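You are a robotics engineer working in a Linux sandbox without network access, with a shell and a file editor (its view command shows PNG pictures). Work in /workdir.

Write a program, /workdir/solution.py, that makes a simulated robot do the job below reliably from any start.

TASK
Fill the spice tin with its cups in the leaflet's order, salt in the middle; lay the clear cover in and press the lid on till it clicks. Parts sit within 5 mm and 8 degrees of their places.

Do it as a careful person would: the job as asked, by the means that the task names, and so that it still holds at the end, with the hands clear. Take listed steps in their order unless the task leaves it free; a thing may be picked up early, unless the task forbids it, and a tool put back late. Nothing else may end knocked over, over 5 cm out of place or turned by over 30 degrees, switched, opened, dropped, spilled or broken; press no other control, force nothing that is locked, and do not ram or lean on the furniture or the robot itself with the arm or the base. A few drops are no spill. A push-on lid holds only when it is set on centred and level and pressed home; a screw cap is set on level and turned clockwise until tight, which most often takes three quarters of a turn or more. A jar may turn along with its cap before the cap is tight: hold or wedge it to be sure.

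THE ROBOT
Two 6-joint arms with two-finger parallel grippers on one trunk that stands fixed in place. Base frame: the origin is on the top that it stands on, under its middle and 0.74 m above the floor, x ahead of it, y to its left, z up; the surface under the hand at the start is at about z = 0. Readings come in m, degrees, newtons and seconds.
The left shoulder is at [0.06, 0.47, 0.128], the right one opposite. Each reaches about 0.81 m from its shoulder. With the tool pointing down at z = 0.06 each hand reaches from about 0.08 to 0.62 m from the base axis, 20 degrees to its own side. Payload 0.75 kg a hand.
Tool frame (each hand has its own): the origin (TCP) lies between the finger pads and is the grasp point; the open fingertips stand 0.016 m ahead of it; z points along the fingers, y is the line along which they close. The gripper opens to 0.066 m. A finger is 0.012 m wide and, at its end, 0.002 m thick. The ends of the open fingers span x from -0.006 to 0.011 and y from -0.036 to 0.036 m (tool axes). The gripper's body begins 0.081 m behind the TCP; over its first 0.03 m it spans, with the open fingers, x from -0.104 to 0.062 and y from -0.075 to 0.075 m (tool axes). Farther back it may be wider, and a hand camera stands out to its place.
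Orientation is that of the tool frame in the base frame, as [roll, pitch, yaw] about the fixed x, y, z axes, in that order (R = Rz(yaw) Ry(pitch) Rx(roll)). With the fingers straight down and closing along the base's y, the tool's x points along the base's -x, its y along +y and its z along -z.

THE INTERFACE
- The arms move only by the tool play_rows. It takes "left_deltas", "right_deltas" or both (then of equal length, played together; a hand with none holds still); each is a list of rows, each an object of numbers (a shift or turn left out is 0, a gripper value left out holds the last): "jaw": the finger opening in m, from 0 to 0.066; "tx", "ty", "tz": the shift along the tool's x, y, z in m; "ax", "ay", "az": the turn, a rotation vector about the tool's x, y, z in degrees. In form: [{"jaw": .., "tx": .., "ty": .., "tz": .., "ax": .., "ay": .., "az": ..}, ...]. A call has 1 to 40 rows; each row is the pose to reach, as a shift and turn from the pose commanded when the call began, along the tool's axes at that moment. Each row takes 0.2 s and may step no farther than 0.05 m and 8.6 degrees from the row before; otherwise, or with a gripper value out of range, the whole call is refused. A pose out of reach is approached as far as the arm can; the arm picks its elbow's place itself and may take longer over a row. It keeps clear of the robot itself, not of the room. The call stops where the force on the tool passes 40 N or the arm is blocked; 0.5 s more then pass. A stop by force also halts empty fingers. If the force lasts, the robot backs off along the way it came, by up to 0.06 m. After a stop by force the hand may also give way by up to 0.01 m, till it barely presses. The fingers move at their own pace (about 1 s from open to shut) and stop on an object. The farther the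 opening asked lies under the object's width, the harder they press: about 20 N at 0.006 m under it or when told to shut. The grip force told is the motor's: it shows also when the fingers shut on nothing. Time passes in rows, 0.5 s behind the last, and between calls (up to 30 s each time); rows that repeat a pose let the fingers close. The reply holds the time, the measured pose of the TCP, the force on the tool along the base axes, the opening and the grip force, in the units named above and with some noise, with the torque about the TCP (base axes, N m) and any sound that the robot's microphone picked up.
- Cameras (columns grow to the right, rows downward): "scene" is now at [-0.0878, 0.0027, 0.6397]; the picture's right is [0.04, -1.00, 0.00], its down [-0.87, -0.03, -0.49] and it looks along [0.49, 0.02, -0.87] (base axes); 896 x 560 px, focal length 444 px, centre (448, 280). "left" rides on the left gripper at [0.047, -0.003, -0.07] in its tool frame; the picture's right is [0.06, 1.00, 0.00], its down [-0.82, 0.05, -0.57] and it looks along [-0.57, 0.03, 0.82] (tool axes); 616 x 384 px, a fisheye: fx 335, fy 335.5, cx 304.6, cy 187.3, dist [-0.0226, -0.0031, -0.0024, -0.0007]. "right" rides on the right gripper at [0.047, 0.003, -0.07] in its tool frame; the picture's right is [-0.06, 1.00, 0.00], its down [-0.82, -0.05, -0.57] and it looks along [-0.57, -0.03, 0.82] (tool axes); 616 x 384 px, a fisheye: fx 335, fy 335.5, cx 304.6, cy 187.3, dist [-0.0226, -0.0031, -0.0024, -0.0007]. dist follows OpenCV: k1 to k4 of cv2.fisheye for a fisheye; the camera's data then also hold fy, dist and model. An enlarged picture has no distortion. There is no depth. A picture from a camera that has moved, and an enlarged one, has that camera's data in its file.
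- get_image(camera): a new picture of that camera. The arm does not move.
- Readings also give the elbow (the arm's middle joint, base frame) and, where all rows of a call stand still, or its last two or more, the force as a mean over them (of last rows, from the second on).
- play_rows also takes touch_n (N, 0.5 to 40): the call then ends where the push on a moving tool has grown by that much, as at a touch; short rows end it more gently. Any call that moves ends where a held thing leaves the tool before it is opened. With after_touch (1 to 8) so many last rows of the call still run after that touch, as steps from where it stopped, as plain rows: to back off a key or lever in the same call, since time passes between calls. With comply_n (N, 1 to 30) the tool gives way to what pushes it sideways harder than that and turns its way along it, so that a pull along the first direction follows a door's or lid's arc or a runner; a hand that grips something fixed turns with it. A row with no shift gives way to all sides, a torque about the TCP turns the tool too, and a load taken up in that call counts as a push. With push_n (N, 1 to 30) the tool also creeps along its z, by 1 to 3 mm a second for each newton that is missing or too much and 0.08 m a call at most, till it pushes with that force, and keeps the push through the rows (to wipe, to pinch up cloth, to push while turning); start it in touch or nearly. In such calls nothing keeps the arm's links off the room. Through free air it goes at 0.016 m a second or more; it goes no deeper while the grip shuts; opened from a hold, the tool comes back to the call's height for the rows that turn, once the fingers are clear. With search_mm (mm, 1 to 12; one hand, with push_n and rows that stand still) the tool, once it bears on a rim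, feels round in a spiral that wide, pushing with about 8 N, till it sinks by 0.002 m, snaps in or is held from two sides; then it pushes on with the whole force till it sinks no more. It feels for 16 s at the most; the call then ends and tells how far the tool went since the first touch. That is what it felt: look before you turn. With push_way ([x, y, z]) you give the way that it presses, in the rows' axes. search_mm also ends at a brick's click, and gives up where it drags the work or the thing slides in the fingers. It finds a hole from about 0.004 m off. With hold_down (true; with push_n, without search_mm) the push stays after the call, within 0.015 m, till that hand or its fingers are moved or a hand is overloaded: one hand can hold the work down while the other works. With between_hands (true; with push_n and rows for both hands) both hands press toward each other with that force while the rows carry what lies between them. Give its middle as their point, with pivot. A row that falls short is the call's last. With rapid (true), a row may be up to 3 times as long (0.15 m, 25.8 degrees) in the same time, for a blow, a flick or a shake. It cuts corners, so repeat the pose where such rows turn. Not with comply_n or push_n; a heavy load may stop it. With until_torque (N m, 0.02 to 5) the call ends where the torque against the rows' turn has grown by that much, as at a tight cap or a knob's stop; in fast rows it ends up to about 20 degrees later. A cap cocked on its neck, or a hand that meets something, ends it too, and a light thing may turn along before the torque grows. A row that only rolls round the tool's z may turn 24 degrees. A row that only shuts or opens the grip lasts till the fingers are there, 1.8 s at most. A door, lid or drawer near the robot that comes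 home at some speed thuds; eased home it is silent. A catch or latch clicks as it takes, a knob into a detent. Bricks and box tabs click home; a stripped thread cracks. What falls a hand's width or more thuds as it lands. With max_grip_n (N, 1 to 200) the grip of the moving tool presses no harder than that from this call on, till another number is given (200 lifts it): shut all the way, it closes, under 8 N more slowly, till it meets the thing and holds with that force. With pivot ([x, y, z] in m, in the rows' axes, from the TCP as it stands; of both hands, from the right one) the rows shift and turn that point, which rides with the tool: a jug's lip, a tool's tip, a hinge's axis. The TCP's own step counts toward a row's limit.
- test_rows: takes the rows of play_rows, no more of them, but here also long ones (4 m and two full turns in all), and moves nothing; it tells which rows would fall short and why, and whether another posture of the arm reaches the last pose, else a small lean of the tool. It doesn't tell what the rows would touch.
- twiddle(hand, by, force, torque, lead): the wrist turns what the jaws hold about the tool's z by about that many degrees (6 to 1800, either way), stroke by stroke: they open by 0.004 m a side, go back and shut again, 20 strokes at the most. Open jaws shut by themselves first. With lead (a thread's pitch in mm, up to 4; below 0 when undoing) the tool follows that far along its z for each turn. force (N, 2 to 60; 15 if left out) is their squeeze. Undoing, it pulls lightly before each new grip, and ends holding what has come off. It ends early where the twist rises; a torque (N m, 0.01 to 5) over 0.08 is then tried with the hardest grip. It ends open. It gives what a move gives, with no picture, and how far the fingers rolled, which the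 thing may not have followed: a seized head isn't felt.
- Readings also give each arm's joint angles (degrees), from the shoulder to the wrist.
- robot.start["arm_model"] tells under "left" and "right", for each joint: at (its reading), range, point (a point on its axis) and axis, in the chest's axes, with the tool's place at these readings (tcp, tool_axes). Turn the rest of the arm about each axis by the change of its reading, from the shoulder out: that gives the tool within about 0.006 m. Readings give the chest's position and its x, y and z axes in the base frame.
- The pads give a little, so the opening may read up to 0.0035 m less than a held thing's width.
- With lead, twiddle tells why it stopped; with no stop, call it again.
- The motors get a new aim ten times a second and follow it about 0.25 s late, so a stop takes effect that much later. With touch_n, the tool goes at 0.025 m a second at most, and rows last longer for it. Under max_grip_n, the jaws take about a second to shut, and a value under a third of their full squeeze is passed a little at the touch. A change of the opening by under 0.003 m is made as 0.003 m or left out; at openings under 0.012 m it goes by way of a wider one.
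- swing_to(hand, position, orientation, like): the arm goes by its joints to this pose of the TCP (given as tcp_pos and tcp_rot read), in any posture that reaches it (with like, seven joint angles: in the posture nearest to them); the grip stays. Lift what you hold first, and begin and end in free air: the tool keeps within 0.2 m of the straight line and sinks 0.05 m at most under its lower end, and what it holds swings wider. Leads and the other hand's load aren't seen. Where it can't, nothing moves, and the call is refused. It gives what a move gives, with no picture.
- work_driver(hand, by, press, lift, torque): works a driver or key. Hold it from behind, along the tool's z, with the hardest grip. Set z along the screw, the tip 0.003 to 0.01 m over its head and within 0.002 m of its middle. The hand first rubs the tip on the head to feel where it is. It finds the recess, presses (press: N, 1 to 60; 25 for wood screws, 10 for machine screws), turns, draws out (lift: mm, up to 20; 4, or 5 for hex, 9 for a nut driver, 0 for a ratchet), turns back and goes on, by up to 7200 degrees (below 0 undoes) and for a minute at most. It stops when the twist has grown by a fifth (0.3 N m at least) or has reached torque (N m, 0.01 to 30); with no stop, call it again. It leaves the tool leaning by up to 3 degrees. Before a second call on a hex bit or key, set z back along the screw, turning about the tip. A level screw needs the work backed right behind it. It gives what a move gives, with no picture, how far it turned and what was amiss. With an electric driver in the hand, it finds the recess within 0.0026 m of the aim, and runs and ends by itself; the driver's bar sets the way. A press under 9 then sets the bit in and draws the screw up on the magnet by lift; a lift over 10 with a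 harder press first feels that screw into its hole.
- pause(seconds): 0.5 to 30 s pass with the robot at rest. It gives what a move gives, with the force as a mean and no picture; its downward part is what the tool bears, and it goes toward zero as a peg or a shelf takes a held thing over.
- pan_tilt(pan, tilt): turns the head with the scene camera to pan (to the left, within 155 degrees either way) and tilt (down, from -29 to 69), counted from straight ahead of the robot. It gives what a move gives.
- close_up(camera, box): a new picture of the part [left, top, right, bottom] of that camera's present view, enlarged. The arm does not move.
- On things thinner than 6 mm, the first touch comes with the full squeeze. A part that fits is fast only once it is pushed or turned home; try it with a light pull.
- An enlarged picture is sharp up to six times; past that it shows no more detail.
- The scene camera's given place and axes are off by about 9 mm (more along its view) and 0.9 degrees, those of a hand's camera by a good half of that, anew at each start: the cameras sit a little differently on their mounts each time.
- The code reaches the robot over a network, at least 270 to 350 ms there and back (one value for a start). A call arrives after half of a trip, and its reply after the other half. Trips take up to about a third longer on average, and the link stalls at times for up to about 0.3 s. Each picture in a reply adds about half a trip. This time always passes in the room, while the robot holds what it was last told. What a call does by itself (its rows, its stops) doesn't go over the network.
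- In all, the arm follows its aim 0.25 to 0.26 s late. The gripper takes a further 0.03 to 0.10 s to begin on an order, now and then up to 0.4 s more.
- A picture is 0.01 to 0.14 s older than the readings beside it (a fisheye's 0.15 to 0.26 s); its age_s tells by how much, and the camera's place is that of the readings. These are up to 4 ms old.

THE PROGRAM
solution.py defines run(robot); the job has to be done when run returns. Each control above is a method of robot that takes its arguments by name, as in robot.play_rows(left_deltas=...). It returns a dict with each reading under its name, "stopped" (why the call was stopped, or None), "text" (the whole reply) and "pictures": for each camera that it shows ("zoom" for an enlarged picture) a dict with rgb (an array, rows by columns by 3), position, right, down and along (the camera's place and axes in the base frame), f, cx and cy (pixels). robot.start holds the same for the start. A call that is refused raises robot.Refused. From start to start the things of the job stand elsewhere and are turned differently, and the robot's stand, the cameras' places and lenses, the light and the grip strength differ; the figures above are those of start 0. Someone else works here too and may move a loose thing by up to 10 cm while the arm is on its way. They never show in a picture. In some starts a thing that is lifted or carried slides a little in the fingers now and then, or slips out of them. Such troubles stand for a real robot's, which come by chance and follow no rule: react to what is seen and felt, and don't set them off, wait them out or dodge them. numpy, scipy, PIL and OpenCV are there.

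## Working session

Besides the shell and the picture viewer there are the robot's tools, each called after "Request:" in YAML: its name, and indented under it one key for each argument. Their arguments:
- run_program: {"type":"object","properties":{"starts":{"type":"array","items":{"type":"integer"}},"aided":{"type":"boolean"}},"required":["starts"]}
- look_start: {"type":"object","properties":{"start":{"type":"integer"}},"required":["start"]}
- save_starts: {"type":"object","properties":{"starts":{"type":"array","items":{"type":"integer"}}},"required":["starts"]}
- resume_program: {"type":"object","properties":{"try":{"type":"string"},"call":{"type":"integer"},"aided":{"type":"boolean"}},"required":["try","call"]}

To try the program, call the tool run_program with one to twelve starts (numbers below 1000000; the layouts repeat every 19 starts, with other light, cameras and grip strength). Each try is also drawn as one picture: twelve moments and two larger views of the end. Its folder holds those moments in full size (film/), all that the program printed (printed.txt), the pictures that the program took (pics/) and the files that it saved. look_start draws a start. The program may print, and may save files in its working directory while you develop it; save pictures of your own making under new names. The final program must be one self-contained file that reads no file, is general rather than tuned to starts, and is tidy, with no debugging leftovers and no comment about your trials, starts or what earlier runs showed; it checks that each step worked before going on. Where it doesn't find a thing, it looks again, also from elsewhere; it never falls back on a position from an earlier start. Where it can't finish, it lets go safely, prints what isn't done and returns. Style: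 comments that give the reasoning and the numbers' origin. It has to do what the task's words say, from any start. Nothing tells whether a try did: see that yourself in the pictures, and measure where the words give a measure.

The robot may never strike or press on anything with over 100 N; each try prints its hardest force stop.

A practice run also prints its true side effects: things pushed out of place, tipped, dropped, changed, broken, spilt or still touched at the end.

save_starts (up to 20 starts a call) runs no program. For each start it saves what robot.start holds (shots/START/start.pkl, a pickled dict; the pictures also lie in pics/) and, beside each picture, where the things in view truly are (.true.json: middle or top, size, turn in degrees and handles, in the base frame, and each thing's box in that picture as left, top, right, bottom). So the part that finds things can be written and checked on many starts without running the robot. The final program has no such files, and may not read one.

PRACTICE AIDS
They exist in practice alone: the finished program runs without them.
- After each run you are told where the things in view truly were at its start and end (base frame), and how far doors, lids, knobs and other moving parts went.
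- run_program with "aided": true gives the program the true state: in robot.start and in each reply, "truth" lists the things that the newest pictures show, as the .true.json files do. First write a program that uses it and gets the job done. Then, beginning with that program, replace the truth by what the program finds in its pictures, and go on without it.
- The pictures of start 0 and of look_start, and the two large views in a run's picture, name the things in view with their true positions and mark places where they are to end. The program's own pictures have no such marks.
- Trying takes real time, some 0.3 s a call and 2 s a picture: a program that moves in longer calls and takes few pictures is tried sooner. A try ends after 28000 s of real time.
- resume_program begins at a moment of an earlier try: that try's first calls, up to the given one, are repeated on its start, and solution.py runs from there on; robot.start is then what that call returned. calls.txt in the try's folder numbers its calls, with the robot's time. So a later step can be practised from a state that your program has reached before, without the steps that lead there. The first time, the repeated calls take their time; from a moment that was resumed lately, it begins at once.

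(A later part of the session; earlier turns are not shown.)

View /workdir/pics/a.png

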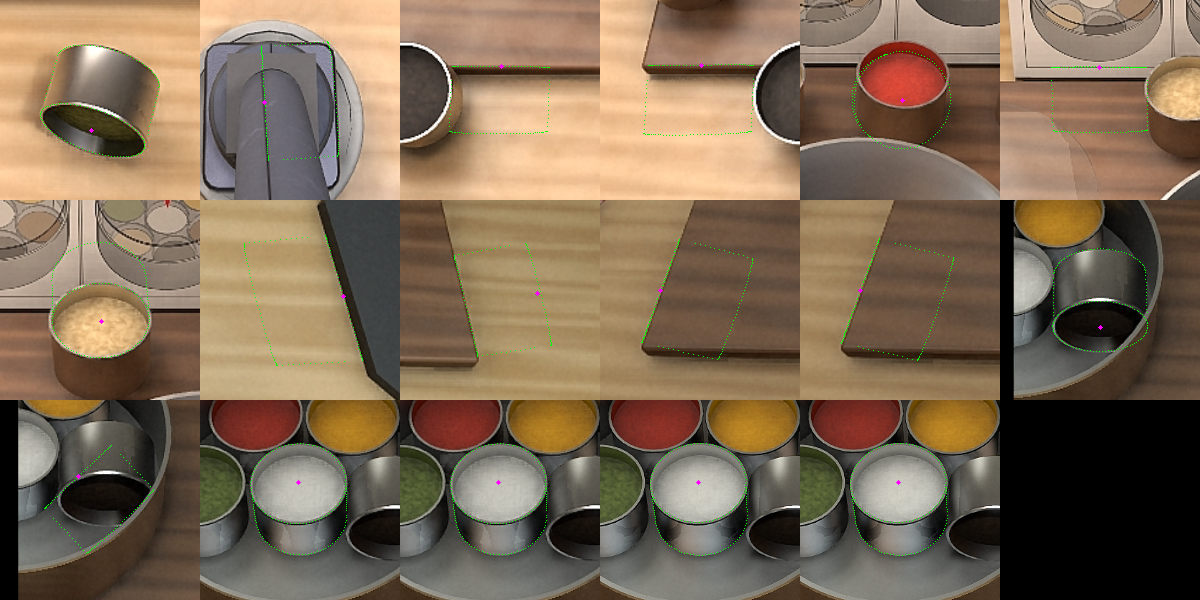

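```bash
cd /workdir && wc -l src/*.py && cat src/p1*.py src/p2*.py
```

```text
  226 src/p1_base.py
  265 src/p2_vision.py
  385 src/p3_arm.py
  118 src/p4_plan.py
  290 src/p5_scene.py
  371 src/p6_job.py
 1655 total
"""Fill the spice tin with its cups, lay the clear cover in and press the lid on.

All parts are round and of known size, so one picture of a rim gives a part's
whole pose.  The scene camera finds the parts and checks each step.  A hand's
camera measures a part before it is gripped, how it sits in the fingers, and
the tin before the part goes in.

Lengths are in m, angles in degrees.  Poses are 4 x 4 matrices in the "world":
the base frame as the scene camera sees it, levelled on the tin's rim.
"""
import copy
from collections import Counter
from dataclasses import dataclass, replace
from itertools import product

import cv2
import numpy as np
from scipy.ndimage import gaussian_filter1d, maximum_filter
from scipy.optimize import least_squares, linear_sum_assignment
from scipy.spatial.transform import Rotation


class Trouble(Exception):
    """A step did not work; after a new look it may be tried again."""


# ---------------------------------------------------------------- geometry

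X, Y, Z = np.eye(3)


def norm(v):
    return np.linalg.norm(v, axis=-1)


def unit(v):
    return v / norm(v)[..., None]


def turn(vector):
    return Rotation.from_rotvec(vector, degrees=True).as_matrix()


def turn_of(matrix):
    return Rotation.from_matrix(matrix[:3, :3]).as_rotvec(degrees=True)


def spin(angles, axis):
    """The turn about an axis by one angle, or by each of several."""
    return turn(np.multiply.outer(angles, axis))


def toward(angle):
    """The level unit vector at this angle from the x axis."""
    a = np.radians(angle)
    return np.stack([np.cos(a), np.sin(a), 0 * a], -1)


def heading_of(v):
    return np.degrees(np.arctan2(v[..., 1], v[..., 0]))


def between(u, v):
    return np.degrees(np.arctan2(norm(np.cross(u, v)), u @ v))


def align(u, v):
    """The least turn that takes the unit vector u to v."""
    return turn(unit(np.cross(u, v) + 1e-12 * Y) * between(u, v))


def pose(position=(0, 0, 0), axes=np.eye(3)):
    T = np.tile(np.eye(4), axes.shape[:-2] + (1, 1))
    T[..., :3, :3], T[..., :3, 3] = axes, position
    return T


def about(pivot, axes):
    """The motion that turns about a point."""
    return pose(pivot - axes @ pivot, axes)


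def apply(T, points):
    """Points moved by a pose, or by each of a stack of poses."""
    shift = T[:, None, :3, 3] if T.ndim == 3 else T[:3, 3]
    return points @ T[..., :3, :3].swapaxes(-1, -2) + shift


inverse = np.linalg.inv


def down(heading, lean=0):
    """Tool axes with the fingers down.  The hand camera looks along the
    heading; a positive lean points the fingers that way, the wrist behind."""
    return spin(heading, Z) @ spin(180 - lean, Y)


# ---------------------------------------------------------------- the parts

@dataclass(frozen=True)
class Shape:
    height: float
    radius: float
    grip_width: float
    least: float        # the least quality of a fit that shows it; the clear cover is faint
    rings: tuple        # circles seen from above: depth under the top, inner and outer radius
    wall: tuple = ()    # radius and depth of a cylinder that shows under the top


# Sizes of this tin set, measured in close-ups.  Cover and lid are held by their knobs.
TIN = Shape(0.062, 0.0915, 0, 0.45, ((0, 0.0889, 0.0915),))
CUP = Shape(0.038, 0.0285, 0.057, 0.32, ((0, 0.027, 0.0285),), (0.0278, 0.0365))
COVER = Shape(0.018, 0.0865, 0.016, 0.25, ((0, 0.008, 0.008), (0.015, 0.0865, 0.0865)), (0.008, 0.015))
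LID = Shape(0.034, 0.091, 0.028, 0.33, ((0, 0.014, 0.014), (0.024, 0.074, 0.074), (0.024, 0.091, 0.091)))
LID_SKIRT = 0.007       # how far the shut lid reaches into the tin
TIN_BORE = TIN.rings[0][1]
TIN_FLOOR = 0.004
RING = (TIN_BORE + CUP.radius) / 2      # halfway between the middle cup and the wall
BOARD_HALF = np.array([0.155, 0.34])
BOARD_TOP = 0.012
LEAFLET_HALF = 0.22     # it stands behind the board's middle


@dataclass(frozen=True)
class Part:
    shape: Shape
    top: np.ndarray     # middle of its rim, or of its knob's top
    axis: np.ndarray

    @property
    def foot(self):
        return self.top - self.shape.height * self.axis

    @property
    def middle(self):
        return (self.top + self.foot) / 2

    @property
    def tilt(self):
        return between(self.axis, Z)

    @property
    def lowest(self):
        return min(self.top[2], self.foot[2]) - self.shape.radius * norm(self.axis[:2])

    def flipped(self):
        return Part(self.shape, self.foot, -self.axis)

    def moved(self, T):
        return Part(self.shape, apply(T, self.top), T[:3, :3] @ self.axis)

    def circle(self, radius, depth=0, count=48):
        spokes = toward(np.arange(count) * 360 / count) @ align(Z, self.axis).T
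        return self.top - depth * self.axis + radius * spokes

    def opaque(self):
        """Points round each convex piece that hides what is behind it.  Of the tin only
        the rim is given; the lid is a steel ring round a window."""
        depth, _, outer = self.shape.rings[-1]
        pieces = []
        if self.shape is not TIN:
            pieces += [np.vstack([self.circle(self.shape.grip_width / 2, d) for d in (0, self.shape.height)])]
        if self.shape in (TIN, LID):
            inner, lower = (TIN_BORE - 0.001, 0.002) if self.shape is TIN else (LID.rings[1][1], LID.height)
            band = np.stack([self.circle(radius, d) for radius in (inner, outer) for d in (depth, lower)], 1)
            pieces += [np.vstack([band[k - 1], band[k]]) for k in range(len(band))]
        return pieces

    def gap(self, points):
        """How far the points are from the part; negative inside it."""
        up = (points - self.top) @ self.axis
        out = norm(points - self.top - up[..., None] * self.axis)
        gaps = []
        for depth, inner, outer in self.shape.rings:
            side = np.maximum(out - outer, inner - out) if self.shape is TIN else out - outer
            above = np.maximum(up + depth, -up - self.shape.height)
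            gaps.append(np.where((side > 0) & (above > 0), np.hypot(side, above), np.maximum(side, above)))
        return np.min(gaps, 0)

    def ring(self, depth, inner, outer, count):
        points = self.circle((inner + outer) / 2, depth, count)
        spokes = unit(points - points.mean(0))
        return Outline(points, np.cross(self.axis, spokes), spokes * (outer - inner) / 2)

    def outline(self, count=96):
        return Outline.join([self.ring(*ring, count if ring[2] > 0.02 else count // 3) for ring in self.shape.rings])

    def outline_from(self, eye):
        """A rim looks the same for two tilts; the wall's foot and sides tell them apart."""
        if not self.shape.wall:
            return self.outline()
        radius, depth = self.shape.wall
        foot = self.ring(depth, radius, radius, 96 if radius > 0.02 else 48)
        facing = ((foot.points - foot.points.mean(0)) * (eye - foot.points)).sum(1) > 0
        sides = [Outline.edge(point, point + 0.85 * depth * self.axis, 12)
                 for point in foot.points[facing != np.roll(facing, 1)]]
        over = (eye - self.top) @ self.axis     # a fallen cup may show its foot, or neither end
        return Outline.join([self.outline() if over > 0 else self.outline().only(facing),
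                             foot if over < -depth else foot.only(facing), *sides])


@dataclass(frozen=True)
class Outline:
    """Points on lines that show in a picture.  A line is a band, such as a rim's
    top, that reaches by `half` to either side; for a plain edge that is zero."""
    points: np.ndarray
    along: np.ndarray
    half: np.ndarray

    @staticmethod
    def join(lines):
        return Outline(*(np.vstack([getattr(line, name) for line in lines])
                         for name in ("points", "along", "half")))

    @staticmethod
    def edge(a, b, count):
        points = np.linspace(a, b, count + 2)[1:-1]
        return Outline(points, np.tile(unit(points[1] - points[0]), (count, 1)), 0 * points)

    def only(self, keep):
        return Outline(self.points[keep], self.along[keep], self.half[keep])

    def moved(self, T):
        return Outline(apply(T, self.points), self.along @ T[:3, :3].T, self.half @ T[:3, :3].T)


# ---------------------------------------------------------------- pictures

class View:
    """A picture and the pose of its camera."""

    def __init__(self, picture, place):
        self.place = place
        self.focal = np.array([picture["f"], picture.get("fy", picture["f"])])
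        self.centre = np.array([picture["cx"], picture["cy"]]) - 0.5   # OpenCV counts from pixel middles
        self.fisheye = picture["dist"] if picture.get("model") == "fisheye" else None
        self.image = cv2.GaussianBlur(picture["rgb"].astype(np.float32), (0, 0), 0.7)

    @staticmethod
    def given_place(picture):
        axes = np.array([picture["right"], picture["down"], picture["along"]]).T
        return pose(picture["position"], Rotation.from_matrix(axes).as_matrix())

    @property
    def eye(self):
        return self.place[:3, 3]

    def project(self, points):
        p = (points - self.eye) @ self.place[:3, :3]
        if self.fisheye is None:
            return p[..., :2] / p[..., 2:] * self.focal + self.centre
        off = norm(p[..., :2]) + 1e-12
        angle = np.minimum(np.arctan2(off, p[..., 2]), 1.4)   # the polynomial folds back farther out
        bent = angle * np.polyval([*self.fisheye[::-1], 1], angle ** 2)
        return p[..., :2] * (bent / off)[..., None] * self.focal + self.centre

    def sample(self, pixels):
        """Colours at a 2-D array of pixels; NaN outside the picture and where it is masked."""
        u = pixels.astype(np.float32)
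        return cv2.remap(self.image, u[..., 0], u[..., 1], cv2.INTER_LINEAR,
                         borderMode=cv2.BORDER_CONSTANT, borderValue=(np.nan,) * 3)

    def colours(self, points):
        return self.sample(self.project(points)[None])[0]

    def mask(self, *bodies):
        """Blank out what the convex bodies round these sets of points hide, and 3 pixels more."""
        hidden = np.zeros(self.image.shape[:2], np.uint8)
        for points in bodies:
            cv2.fillConvexPoly(hidden, cv2.convexHull(np.rint(self.project(points)).astype(np.int32)), 1)
        self.image[cv2.dilate(hidden, np.ones((7, 7))) > 0] = np.nan


def grain(colours):
    """Camera noise grows with the root of the brightness; this is 1 at a middle grey."""
    return np.sqrt(colours.mean(-1, keepdims=True) + 20) / 10


def contrast(colour_steps):
    return np.nan_to_num(norm(colour_steps)) / np.sqrt(3)


PIXEL_STEP = 0.5
FULL_SUPPORT = 1.6      # what a point gets from a sharp edge at each side of its band


def edges_across(view, pixels, normals, reach):
    """Edges that cross short lines through the pixels squarely: for each the
    line's index, the place along it, and a weight from 0 to 1."""
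    places = np.arange(-reach, reach + 1e-6, PIXEL_STEP)
    lines = pixels[:, None] + places[None, :, None] * normals[:, None]
    sideways = 1.2 * normals[:, None, ::-1] * [1, -1]
    left, middle, right = (view.sample(lines + k * sideways) for k in (-1, 0, 1))
    mean = (left + middle + right) / 3
    slope = np.gradient(mean, PIXEL_STEP, axis=1) / grain(mean)
    across, along = contrast(slope), contrast((right - left) / 2.4 / grain(mean))
    before, here, after = across[:, :-2], across[:, 1:-1], across[:, 2:]
    # 1.2 grey levels a pixel is just over the noise.
    i, j = np.nonzero((here > before) & (here >= after) & (before > 0) & (after > 0)
                      & (here > 1.2) & (along[:, 1:-1] < 0.5 * here + 0.5))
    a, b, c = before[i, j], here[i, j], after[i, j]
    peak = places[j + 1] + PIXEL_STEP * 0.5 * (a - c) / (a - 2 * b + c)
    return i, peak, b / (b + 3)


def likely_steps(slopes, index, offset, weight, x, span):
    """Steps in a fit's unknowns x that take many points on to edges, as (score, step,
    support).  A step moves the points by slopes @ step; edge k lies offset[k] pixels
    from point index[k].  Steps are drawn through random picks of edges, and refined."""
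    count, free = slopes.shape
    rows = slopes[index]
    tolerance = max(0.6, span / 14)
    steps = np.zeros((1, free))
    if span > 3:
        bins = int(2 * span / PIXEL_STEP) + 3

        def bin_of(value):
            return np.clip(np.rint((value + span) / PIXEL_STEP).astype(int) + 1, 0, bins - 1)

        votes = np.zeros((count, bins))
        np.add.at(votes, (index, bin_of(offset)), weight)
        blur = tolerance / PIXEL_STEP
        votes = np.minimum(2.5 * blur * gaussian_filter1d(votes, blur, axis=1, mode="constant"), FULL_SUPPORT)
        chance = votes[index, bin_of(offset)] ** 2 * weight
        picks = np.random.default_rng(0).choice(len(index), (1000, free), p=chance / chance.sum())
        A = rows[picks].transpose(0, 2, 1) / tolerance
        drawn = np.linalg.solve(A @ A.transpose(0, 2, 1) + np.eye(free),
                                A @ offset[picks][..., None] / tolerance - x[:, None])[..., 0]
        scores = votes[np.arange(count), bin_of(drawn @ slopes.T)].sum(1) - ((x + drawn) ** 2).sum(1) / 2
        steps = np.vstack([steps, drawn[np.argsort(-scores)[:24:2]]])
    for width in tolerance * np.array([2, 1.5, 1, 1, 1, 1]):
        agree = weight * np.exp(-((offset - steps @ rows.T) / width) ** 2 / 2)
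        weighted = rows.T * agree[:, None] / width ** 2
        steps = np.linalg.solve(weighted @ rows + np.eye(free), (weighted @ offset - x)[..., None])[..., 0]
    supports = [np.minimum(np.bincount(index, row, count), FULL_SUPPORT) for row in agree]
    return [(support.sum() - ((x + step) ** 2).sum() / 2, step, support) for step, support in zip(steps, supports)]


def fit(view, outline, pivot, doubt, reach, axes=np.eye(3), rivals=4):
    """The rigid motion that takes the outline on to the picture's edges, and its
    quality: the points' mean support by edges, from 0 to 1.

    doubt: how far it may be off (one sigma), as three shifts along the axes and
    three turns about them.  reach: how far to look, in pixels.  Each round looks
    nearer.  A near miss, such as the spice's edge taken for the rim, scores well
    from afar; so several rivals, and the guess itself, stay in the running.
    """
    basis = (np.kron(np.eye(2), axes) * doubt)[:, np.array(doubt) > 0]
    guess = np.zeros(basis.shape[1])

    def motion(x):
        step = basis @ x
        return pose(step[:3]) @ about(pivot, turn(step[3:]))

    def pixels(x, offset=0):
        return view.project(apply(motion(x), outline.points + offset))

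    def normals_at(x):
        return unit(pixels(x, 1e-5 * outline.along) - pixels(x) + 1e-12)[:, ::-1] * [1, -1]

    def improve(x, span):
        middle, normals = pixels(x), normals_at(x)
        half = ((pixels(x, outline.half) - middle) * normals).sum(1)
        slopes = np.stack([((pixels(x + 1e-3 * e) - middle) * normals).sum(1) * 1e3 for e in np.eye(len(x))], 1)
        i, place, weight = edges_across(view, middle, normals, np.ceil(span + abs(half).max() + 2))
        # An edge may be either side of a band.  Steel mirrors its surroundings, so the band may be
        # light or dark; but its outer side, against the room, shows more surely than its inner.
        index, offset, weight = np.r_[i, i], np.r_[place - half[i], place + half[i]], np.r_[weight, 0.7 * weight]
        near = abs(offset) <= span
        if near.sum() < 10:
            return [(-np.inf, x, 0 * half, middle)]
        return [(score, x + step, support, middle + normals * (slopes @ step)[:, None]) for score, step, support
                in likely_steps(slopes, index[near], offset[near], weight[near], x, span)]

    best = []
    for span in [reach / 2.5 ** k for k in range(4) if reach / 2.5 ** k > 3] + [3, 2]:
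        starts = [entry[1] for entry in best] + ([guess] if span > 2 else [])
        best = []
        for entry in sorted((entry for x in starts for entry in improve(x, span)), key=lambda entry: -entry[0]):
            if len(best) < rivals and all(norm(entry[3] - other[3]).mean() > max(0.5, span / 20) for other in best):
                best.append(entry)
    _, x, support, _ = best[0]
    seen = ~np.isnan(view.sample(pixels(x)[None])[0, :, 0])
    # An outline counts for less if it is mostly out of sight, or if its edges run one way only, as wood grain does.
    mean = support[seen].sum() / max(seen.sum(), 0.25 * len(seen))
    shares = (normals_at(x)[seen] @ toward(np.arange(0, 180, 22.5))[:, :2].T) ** 2
    weakest = (support[seen] @ shares / (shares.sum(0) + 1e-9)).min()
    return motion(x), np.sqrt(mean * min(weakest, mean)) / FULL_SUPPORT


def past(tin, eye, points):
    """Which points the tin's wall does not hide."""
    share = np.maximum((tin.top[2] - points[:, 2]) / (eye[2] - points[:, 2]), 0)
    rays = points + np.linspace(0, 1, 8)[:, None, None] * share[:, None] * (eye - points)
    radii = norm((rays - tin.top)[..., :2])
    return (radii.max(0) < TIN_BORE - 0.001) | (radii.min(0) > TIN.radius) | (share == 0)


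def fit_part(view, part, shift, tilt, reach, tin=None):
    """The part where the picture shows it, and the fit's quality.  shift (one number or
    three) and tilt are the doubt; reach is in m at the part.  A tin may hide some of it."""
    outline = part.outline_from(view.eye)
    shown = past(tin, view.eye, outline.points) if tin else np.ones(len(outline.points), bool)
    if shown.mean() < 0.2:
        return part, 0
    axes = np.eye(3) if part.tilt < 45 else align(Z, part.axis)
    motion, quality = fit(view, outline.only(shown), part.top, [*np.broadcast_to(shift, 3), tilt, tilt, 0],
                          reach * view.focal[0] / norm(part.top - view.eye), axes)
    return part.moved(motion), quality * min(shown.mean() / 0.5, 1)


class TopView:
    """A picture laid out on a level plane, to search it for outlines."""
    CELL = 0.0015
    WAYS = 8

    def __init__(self, view, low, high, z):
        self.eye, self.z, self.low = view.eye, z, np.array(low[:2])
        xs, ys = (np.arange(a, b, self.CELL) for a, b in zip(low[:2], high[:2]))
        self.grid = np.stack(np.broadcast_arrays(xs[:, None], ys[None], z), -1)
        image = view.sample(view.project(self.grid))
        dx, dy = np.gradient(image, axis=(0, 1)) / grain(image)
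        # How sharp an edge runs each way, less the mean nearby: so wood grain
        # and chequered cloth, which have edges all over, count for little.
        self.edges = []
        for c, s, _ in toward(np.arange(self.WAYS) * 180 / self.WAYS):
            sharp = np.maximum(contrast(c * dy - s * dx) - 1.5 * contrast(c * dx + s * dy) - 0.5, 0)
            edge = cv2.dilate((sharp / (sharp + 3)).astype(np.float32), np.ones((2, 2)), anchor=(0, 0))
            edge = cv2.blur(edge, (2, 2))
            self.edges.append(edge - cv2.blur(edge, (17, 17)))

    def match(self, outline):
        """For each cell, how well the outline matches with its origin there.  Its
        lengthwise and crosswise lines must both match; a long edge alone is no match."""
        totals, counts = [0, 0], [0, 0]
        eye = (self.eye[:2] - self.low) / self.CELL
        sight = self.grid.mean((0, 1)) - self.eye
        for point, along in zip(outline.points, outline.along):
            way = int(np.rint(heading_of(along - along[2] / sight[2] * sight) / 180 * self.WAYS)) % self.WAYS
            scale = (self.eye[2] - self.z) / (self.eye[2] - self.z - point[2])   # parallax
            row, column = eye + (point[:2] / self.CELL - eye) * scale
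            crosswise = 1 <= 4 * way / self.WAYS < 3
            counts[crosswise] += 1
            totals[crosswise] += cv2.warpAffine(self.edges[way], np.array([[scale, 0, column], [0, scale, row]]),
                                                self.grid.shape[1::-1],
                                                flags=cv2.INTER_NEAREST | cv2.WARP_INVERSE_MAP)
        means = np.array([total / count for total, count in zip(totals, counts)])
        return 0.75 * means.min(0) + 0.25 * means.max(0)

    def peaks(self, outlines, count):
        """The best matches of any of the outlines, as (place, which outline)."""
        scores = np.array([self.match(outline) for outline in outlines])
        best = scores.max(0)
        cells = np.argwhere((best == maximum_filter(best, 15)) & (best > 0))
        cells = sorted(map(tuple, cells), key=lambda cell: -best[cell])[:count]
        return [(self.grid[cell], scores[:, cell[0], cell[1]].argmax()) for cell in cells]


def search(view, shape, low, high, count, heights, axes=(Z,), doubt=(0.006, 4)):
    """Parts of this shape between two corners, with their top near one of the heights and
    their axis near one of the axes: the best `count` as (quality, part), the best first."""
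    top_view = TopView(view, np.array(low[:2]) - shape.radius, np.array(high[:2]) + shape.radius, heights[0])
    guesses = [Part(shape, (z - heights[0]) * Z, axis) for z, axis in product(heights, axes)]
    found = []
    for place, which in top_view.peaks([guess.outline(36) for guess in guesses], count):
        part, quality = fit_part(view, guesses[which].moved(pose(place)), *doubt, doubt[0])
        found.append((quality, part))
    return sorted(found, key=lambda entry: -entry[0])


def leaning(tilts, ways):
    return [spin(tilt, toward(way)) @ Z for tilt in tilts for way in np.arange(ways) * 360 / ways]


def search_fallen(view, shape, low, high, tin):
    """Like search, for parts that may lie any way up, in the tin or on something."""
    centre = np.r_[np.add(low[:2], high[:2]) / 2, 0.05]
    top_view = TopView(view, np.array(low[:2]) - shape.radius, np.array(high[:2]) + shape.radius, centre[2])
    axes = [Z] + (leaning([22], 8) + leaning([45, 68, 90], 16) if shape is CUP else leaning([10, 20, 30], 12))
    guesses = [Part(shape, rise * Z + shape.height / 2 * axis, axis)
               for rise in (-0.02, 0.005, 0.03) for axis in axes]
    outlines = [guess.outline_from(view.eye - centre).only(slice(None, None, 3)) for guess in guesses]
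    found = []
    for place, which in top_view.peaks(outlines, 20):
        part = guesses[which].moved(pose(place))
        for doubt in ((0.01, 8, 0.008), (0.005, 4, 0.003)):     # the silhouette changes with the pose
            part, quality = fit_part(view, part, *doubt, tin)
        found.append((quality, part))
    return sorted(found, key=lambda entry: -entry[0])
```

```bash
cd /workdir && cat src/p3*.py
```

```text
# ---------------------------------------------------------------- the arms

WIDE_OPEN = 0.066
FINGER_END = 0.016      # along the tool's z
# The middle of the 10 mm of finger pad that hold a part, in tool axes.
PAD = np.array([0.0035, 0, 0.011])


def finger(opening, side, heights):
    """Corners of one finger's cross-sections at these heights over its end, in tool
    axes.  It is a wedge, 11 x 2 mm at its end; the slopes are from its silhouette."""
    inner = opening / 2 + 0.001
    return np.array([[x, side * y, FINGER_END - h] for h in heights
                     for x in (-0.002 - 0.3 * h, 0.0087 + 0.225 * h)
                     for y in (inner, inner + 0.002 + 0.33 * h)])


def finger_points(opening):
    heights = np.r_[0:0.016:0.002, 0.016:0.066:0.005]
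    return np.vstack([finger(opening, side, heights) for side in (1, -1)])


# Points on the gripper's rail, its camera and the bracket opposite, in tool axes.
BODY = np.array([*product((-0.025, 0.025), (-0.075, 0, 0.075), (-0.081, -0.14)),
                 *product([0.062], (-0.022, 0.022), (-0.062, -0.115, -0.17)),
                 *product([-0.105], (-0.022, 0.022), (-0.09, -0.14, -0.195))])


def width_of(held):
    """How wide a part is between the fingers, given in tool axes."""
    return held.shape.height if abs(held.axis[1]) > 0.7 else held.shape.grip_width


def fingertip_outline(opening):
    """The three edges of each fingertip that the hand's camera sees against the room."""
    edges = []
    for side in (1, -1):
        y = side * (opening / 2 + 0.001)
        back, front = np.array([-0.002, y, FINGER_END]), np.array([0.0087, y, FINGER_END])
        rib = front + side * 0.0015 * Y
        edges += [Outline.edge(back, front, 12),
                  Outline.edge(back, back + 0.014 * np.array([-0.17, 0, -1]), 12),
                  Outline.edge(rib, rib + 0.014 * np.array([0.225, side * 0.33, -1]), 12)]
    return Outline.join(edges)


class Linkage:
    """Kinematics of one arm: waist, shoulder, elbow and a three-axis wrist.
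    The angles are the waist's heading, the upper arm's rise, the elbow's bend,
    and the wrist's roll, pitch and roll."""

    def __init__(self, model, chest):
        shoulder, elbow, wrist = np.array(model["point"])[[1, 3, 5]]
        self.shoulder = shoulder + chest
        self.upper, self.fore, self.hand = norm(np.diff([shoulder, elbow, wrist, model["tcp"]], axis=0))

    @staticmethod
    def _links(waist, rise, bend):
        upper = spin(waist, Z) @ spin(-rise, Y)
        return upper, upper @ spin(bend, Y)

    def pose_at(self, angles):
        upper, fore = self._links(*angles[:3])
        hand = fore @ Rotation.from_euler("XYX", angles[3:], degrees=True).as_matrix()
        return pose(self.shoulder + (self.upper * upper + self.fore * fore + self.hand * hand) @ X,
                    hand @ spin(90, Y))

    def wrist(self, T):
        """The wrist's centre, counted from the shoulder."""
        return T[..., :3, 3] - self.hand * T[..., :3, 2] - self.shoulder

    def angles_at(self, T):
        w = self.wrist(T)
        cosine = (norm(w) ** 2 - self.upper ** 2 - self.fore ** 2) / (2 * self.upper * self.fore)
        bend = np.arccos(np.clip(cosine, -1, 1))
        rise = (np.arctan2(w[..., 2], norm(w[..., :2]))
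                + np.arctan2(self.fore * np.sin(bend), self.upper + self.fore * np.cos(bend)))
        arm = [heading_of(w), np.degrees(rise), np.degrees(bend)]
        hand = self._links(*arm)[1].swapaxes(-1, -2) @ T[..., :3, :3] @ spin(-90, Y)
        return np.concatenate([np.stack(arm, -1), Rotation.from_matrix(hand).as_euler("XYX", degrees=True)], -1)

    def to_polar(self, T):
        """The wrist's heading and radius, the tool's height, and its yaw from that
        heading, its lean and its side tilt.  Straight lines in these keep a cup
        level and the wrist in reach, and never roll it through its stop."""
        w = self.wrist(T)
        axes = spin(-heading_of(w), Z) @ T[:3, :3] @ spin(180, Y)
        return np.r_[heading_of(w), norm(w[:2]), T[2, 3], Rotation.from_matrix(axes).as_euler("ZYX", degrees=True)]

    def from_polar(self, c):
        axes = spin(c[0], Z) @ Rotation.from_euler("ZYX", c[3:], degrees=True).as_matrix() @ spin(180, Y)
        hand = self.hand * axes[:, 2]
        height = c[2] - hand[2] - self.shoulder[2]
        radius = min(c[1], np.sqrt((self.upper + self.fore - 0.003) ** 2 - height ** 2))
        return pose(self.shoulder + radius * toward(c[0]) + height * Z + hand, axes)


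class Arm:
    """One arm with its camera, steered by true poses in the world."""
    # A joint is taken to reverse only for more than its stick-slip jumps.
    DEADBAND = np.array([0.06, 0.3, 0.15, 0.1, 0.1, 0.2])
    # Feedback is bounded, so that a blocked hand presses with a few newtons only.
    TRIM_LIMIT = np.array([0.6, 1.2, 1.2, 1, 1, 1])

    def __init__(self, robot, side):
        self.robot, self.side = robot, side
        self.link = Linkage(robot.start["arm_model"][side], robot.start["chest position"])
        self.inward = -np.sign(self.link.shoulder[1])
        self.offsets, self.shift = np.zeros(6), np.zeros(3)     # true less read; see calibrate
        self.calibrated = self.clicked = False
        self.way, self.trim = np.zeros(6), np.zeros(6)
        self.held = None                                        # the part in the fingers, in tool axes
        self.shunned = []                                       # poses at which something went wrong
        self.given_mount = inverse(self._take(robot.start)) @ View.given_place(robot.start["pictures"][side])
        self.mount = self.given_mount
        self.aim = self._likely_aim()

    def _take(self, reply):
        axes = Rotation.from_euler("xyz", reply[self.side + "_tcp_rot"], degrees=True).as_matrix()
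        reading = pose(reply[self.side + "_tcp_pos"], axes)
        self.angles = self.link.angles_at(reading)
        self.opening = reply[self.side + "_opening"]
        self.push = reply[self.side + "_ft_force"][2]       # friction shows in it with up to 5 N
        return reading

    def _likely_aim(self):
        return self.link.pose_at(self.angles + self._lag(self.angles))

    def pose_at(self, angles):
        return pose(self.shift) @ self.link.pose_at(angles + self.offsets)

    def angles_at(self, T):
        return self.link.angles_at(pose(-self.shift) @ T) - self.offsets

    @property
    def pose(self):
        return self.pose_at(self.angles)

    def strain(self, poses):
        """For each pose, how near it is to the arm's limits: 0 for easy, inf for out of reach."""
        waist, rise, bend, _, pitch, roll = self.angles_at(poses).T
        hand = apply(poses, np.vstack([BODY, PAD])) - self.shift - self.link.shoulder
        from_base = np.where(hand[..., 2] < 0.07, norm(hand[..., :2]), 1).min(1)
        # Value, where it begins to count, and limit.  The limits lie a little inside the joints'
        # ranges; the waist swings inward by 76 degrees, and the arm's own base is 0.11 m in radius.
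        limits = [(-bend, -50, -18), (waist * self.inward, 66, 74.5), (-waist * self.inward, 20, 60),
                  (-rise, -20, -12), (bend, 130, 155), (pitch, 110, 122), (-pitch, -30, -15),
                  (abs(roll), 60, 165), (-from_base, -0.16, -0.115)]
        shares = np.array([np.maximum(value - easy, 0) / (limit - easy) for value, easy, limit in limits])
        costs = np.where(shares.max(0) > 1, np.inf, (shares ** 2).sum(0))
        for T in self.shunned:
            alike = (poses[:, :3, :3] * T[:3, :3]).sum((1, 2)) > 1 + 2 * np.cos(np.radians(25))
            costs += 2 * (alike & (norm(poses[:, :3, 3] - T[:3, 3]) < 0.1))
        return costs

    # ---- moving

    def _lag(self, angles):
        """How far the soft joints stay behind their aims: by the arm's weight, and
        by friction against the way they last turned.  Both grow with the radius."""
        radius = self.link.upper * toward(angles[1])[0] + self.link.fore * toward(angles[1] - angles[2])[0]
        sag = np.array([0, 2.7 * radius - 0.15, -0.5, 0, 0, 0])
        friction = np.array([0.18, 1.55 * radius, 0.42, 0.15, 0.25, 0.12])
        return sag + self.way * friction

    def play(self, aims, jaw=None, **options):
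        """Command these poses in turn, in rows within the interface's limits."""
        steps = [self.aim]
        for aim in aims:
            start = steps[-1]
            change = inverse(start) @ aim
            shift, angle = change[:3, 3], turn_of(change)
            count = int(max(norm(shift) / 0.045, norm(angle) / 8.2)) + 1
            steps += [start @ pose(shift * k / count, turn(angle * k / count)) for k in range(1, count + 1)]
        for first in range(1, len(steps), 40):
            chunk = steps[first:first + 40]
            rows = []
            for aim in chunk:
                change = inverse(self.aim) @ aim
                rows.append(dict(zip(("tx", "ty", "tz", "ax", "ay", "az"),
                                     map(float, np.r_[change[:3, 3], turn_of(change)]))))
                if jaw is not None:
                    rows[-1]["jaw"] = float(jaw)
            reply = self.robot.play_rows(**{self.side + "_deltas": rows}, **options)
            self._take(reply)
            self.clicked |= any(word in reply["text"].partition("heard:")[2] for word in ("snap", "click"))
            self.aim = chunk[-1]
            if reply["stopped"] or "out of reach" in reply["text"]:     # the later rows were not played
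                self.aim = self._likely_aim()
                break
        return reply

    def follow(self, poses):
        """Pass through true poses, aiming ahead of each joint by its lag."""
        aims, turned_at = [], self.angles
        last_way = self.way
        # A joint without weight on it keeps its place best with its aim in the middle of its play.
        self.way = self.way * [0, 1, 1, 0, 0, 0]
        for T in poses:
            angles = self.angles_at(T)
            turned = abs(angles - turned_at) > self.DEADBAND
            self.way = np.where(turned, np.sign(angles - turned_at), self.way)
            turned_at = np.where(turned, angles, turned_at)
            aims.append(self.link.pose_at(angles + self._lag(angles) + self.trim * (self.way == last_way)))
        self.trim = self.trim * (self.way == last_way)
        reply = self.play(aims)
        if reply["stopped"]:
            raise Trouble(f"the {self.side} arm was {reply['stopped']}")

    def step(self, T, pace=0.008):
        """A short straight move, by `pace` a row; what it misses by trims the next."""
        start = self.pose
        change = inverse(start) @ T
        count = int(max(norm(change[:3, 3]) / pace, norm(turn_of(change)) / 5)) + 1
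        self.follow([start @ pose(change[:3, 3] * s, turn(turn_of(change) * s))
                     for s in np.arange(1, count + 1) / count])
        self.trim = np.clip(self.trim + 0.6 * (self.angles_at(T) - self.angles), -self.TRIM_LIMIT, self.TRIM_LIMIT)

    def ease(self, T, back=Z, aside=0.0012, stride=0.03):
        """Come down to a pose along the line from `back`, in steps that shrink, since the
        joints' friction lets each miss by some 3 mm in height.  Ends within `aside` of
        the line if it can.  Returns the height left, which is large if the way was blocked."""
        point = PAD if self.held is None else self.held.foot

        def miss():
            off = apply(self.pose, point) - apply(T, point)
            return off[2] / back[2], norm(off - off[2] / back[2] * back)

        stalls = there = 0
        for _ in range(20):
            height, off_line = miss()
            there += height < 0.002
            if abs(height) < 0.002 and off_line < aside or there > 4:
                break
            left = max(min(0.3 * height, height - 0.005), height - stride, 0)
            self.step(pose(left * back) @ T)
            stalls = stalls + 1 if height > 0.002 and height - miss()[0] < 0.001 else 0
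            if stalls > 2 or self.push > 10 and miss()[0] > left + 0.002:
                self.trim = np.zeros(6)     # blocked: stop pressing
                self.follow([self.pose])
                break
        return miss()[0]

    def route(self, start, end):
        """Poses along a sweep round the shoulder that starts and ends gently, and
        does its rising early and its sinking late."""
        a, b = (self.link.to_polar(pose(-self.shift) @ T) for T in (start, end))
        length = np.hypot(np.radians(b[0] - a[0]) * max(a[1], b[1]), norm((b - a)[1:3]))
        count = int(max(length / 0.022, abs(b[0] + b[3] - a[0] - a[3]) / 5, norm((b - a)[4:]) / 4)) + 3
        poses = []
        for s in (1 - np.cos(np.pi * np.arange(1, count + 1) / count)) / 2:
            c = a + s * (b - a)
            c[2] = a[2] + (b[2] - a[2]) * (s ** 3 if b[2] < a[2] else 1 - (1 - s) ** 3)
            poses.append(pose(self.shift) @ self.link.from_polar(c))
        return poses

    def travel(self, T):
        self.trim = np.zeros(6)
        self.follow(self.route(self.pose, T))
        miss = norm((self.pose - T)[:3, 3])
        if miss > 0.03:
            raise Trouble(f"the {self.side} arm stayed {miss * 1000:.0f} mm short of its goal")

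    def rest_pose(self):
        """Straight ahead of its shoulder, the arm hides nothing from the scene camera."""
        return pose(self.link.shoulder * [1, 1, 0] + [0.25, 0, 0.21], down(0))

    def swing_to_rest(self):
        """A swing takes an absolute pose, so after it the command is known exactly."""
        rest = self.rest_pose()
        try:
            self._take(self.robot.swing_to(
                hand=self.side, position=rest[:3, 3].tolist(), like=[0, -20, 0, 115, 0, 85, 0],
                orientation=Rotation.from_matrix(rest[:3, :3]).as_euler("xyz", degrees=True).tolist()))
            self.aim = rest
        except self.robot.Refused:
            self.travel(rest)

    def set_jaw(self, opening):
        self.play([self.aim], jaw=opening)

    def holds(self):
        """Whether the fingers still stand as wide as the part; the pads give by up to 3.5 mm."""
        if self.held is not None and self.opening < width_of(self.held) - 0.006:
            self.held = None
        return self.held is not None

    # ---- seeing

    def snap(self):
        picture = self.robot.get_image(camera=self.side)["pictures"][self.side]
        self.angles = self.link.angles_at(View.given_place(picture) @ inverse(self.given_mount))
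        return picture

    def viewpoints(self, point, distance, wishes):
        """Easy poses that show a point from this far, each as near as it can be to a wished heading and lean."""
        ahead = heading_of(point - self.link.shoulder)
        headings, leans = np.array(list(product(ahead + np.arange(-120, 121, 10), range(-30, 21, 5)))).T
        axes = down(headings, leans)
        sight = self.mount[:3, 3] + distance * (spin(8, Y) @ self.mount[:3, 2])     # a little over the fingertips
        poses = pose(point - axes @ sight, axes)
        good = (self.strain(poses) < 1.5) & (poses[:, 2, 3] > BOARD_TOP + TIN.height + 0.06)
        misses = [np.hypot(((headings - heading + 180) % 360 - 180) / 2, leans - lean) for heading, lean in wishes]
        return [poses[good][miss[good].argmin()] for miss in misses if good.any()]

    def finger_pieces(self, T):
        """The fingers in short pieces, since the fisheye bends their edges."""
        return [apply(T, finger(self.opening, side, (height, height + 0.012)))
                for side in (1, -1) for height in np.arange(0, 0.07, 0.012)]

    def view(self, picture, angles, masked=True):
        """A picture taken at these joint readings, with the fingers masked out."""
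        T = self.pose_at(angles)
        view = View(picture, T @ self.mount)
        if masked:
            view.mask(*self.finger_pieces(T))
        return view

    def look(self, masked=True):
        return self.view(self.snap(), self.angles, masked)


# ---------------------------------------------------------------- calibration

def find_mount(arm, pictures):
    """Where the camera sits on the hand, from the fingertips.  They are black and
    keep their place, so the brightest of several pictures shows them cleanly."""
    view = View({**pictures[0], "rgb": np.max([picture["rgb"] for picture in pictures], 0)}, arm.given_mount)
    motion, quality = fit(view, fingertip_outline(arm.opening), view.eye,
                          [0.005, 0.005, 0.008, 0.5, 0.5, 0.5], 50, view.place[:3, :3], rivals=10)
    if quality < 0.4:
        raise Trouble(f"the {arm.side} fingertips were not made out")
    return inverse(motion) @ arm.given_mount


def solve_offsets(arm, tin, sightings):
    """Joint offsets, the shoulder's shift and the camera's turn that best explain
    the sightings: (joint readings, the tin in the camera's axes).  Returns the
    median miss.  The doubts follow the errors that the robot's description gives."""
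    doubt = np.r_[1, 0.7, 0.7, 3, 2, 2.5, 0.015, 0.015, 0.008, 0.5, 0.5, 0.5]
    mount = arm.mount

    def misses(x):
        values = x * doubt
        arm.offsets, arm.shift = values[:6], values[6:9]
        arm.mount = about(PAD, turn(values[9:])) @ mount
        seen = [part.moved(arm.pose_at(angles) @ arm.mount) for angles, part in sightings]
        return np.array([np.r_[part.top - tin.top, np.cross(part.axis, tin.axis)[:2]] for part in seen])

    noise = np.array([0.0007] * 3 + [np.radians(0.5)] * 2)

    def residuals(x):
        scaled = (misses(x) / noise).ravel()
        return np.r_[scaled / (1 + scaled ** 2 / 9) ** 0.25, x]     # a stray sighting counts for less

    return np.median(norm(misses(least_squares(residuals, np.zeros(len(doubt))).x)[:, :3]))


def calibrate(arm, tin):
    """The readings are some millimetres and degrees off the truth.  Look at the tin
    from several sides, and solve for the errors."""
    arm.offsets, arm.shift, arm.mount = np.zeros(6), np.zeros(3), arm.given_mount
    shots, sightings = [], []
    ahead = heading_of(tin.top - arm.link.shoulder)
    wishes = np.array([(0, 5), (65, -12), (110, -20), (-20, -20), (-65, -10), (-110, -20)]) + [ahead, 0]
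    for T in arm.viewpoints(tin.top, 0.25, wishes):
        arm.travel(T)
        shots.append((arm.snap(), arm.angles))
    if not shots:
        raise Trouble(f"the {arm.side} hand cannot get round the tin to look at it")
    arm.mount = find_mount(arm, [picture for picture, _ in shots])
    heights = tin.top[2] + np.array([0, -0.008, 0.008, -0.016, 0.016])
    for picture, angles in shots:
        view = arm.view(picture, angles)
        for quality, seen in search(view, TIN, tin.top - 0.06, tin.top + 0.06, 2, heights, doubt=(0.012, 4))[:1]:
            if quality > 0.45:
                sightings.append((angles, seen.moved(inverse(view.place))))
    if len(sightings) < 4:
        raise Trouble(f"the {arm.side} hand saw the tin only {len(sightings)} times")
    miss = solve_offsets(arm, tin, sightings)
    if miss > 0.002:
        raise Trouble(f"the {arm.side} hand's views of the tin disagree by {miss * 1000:.1f} mm")
    arm.calibrated = True
```

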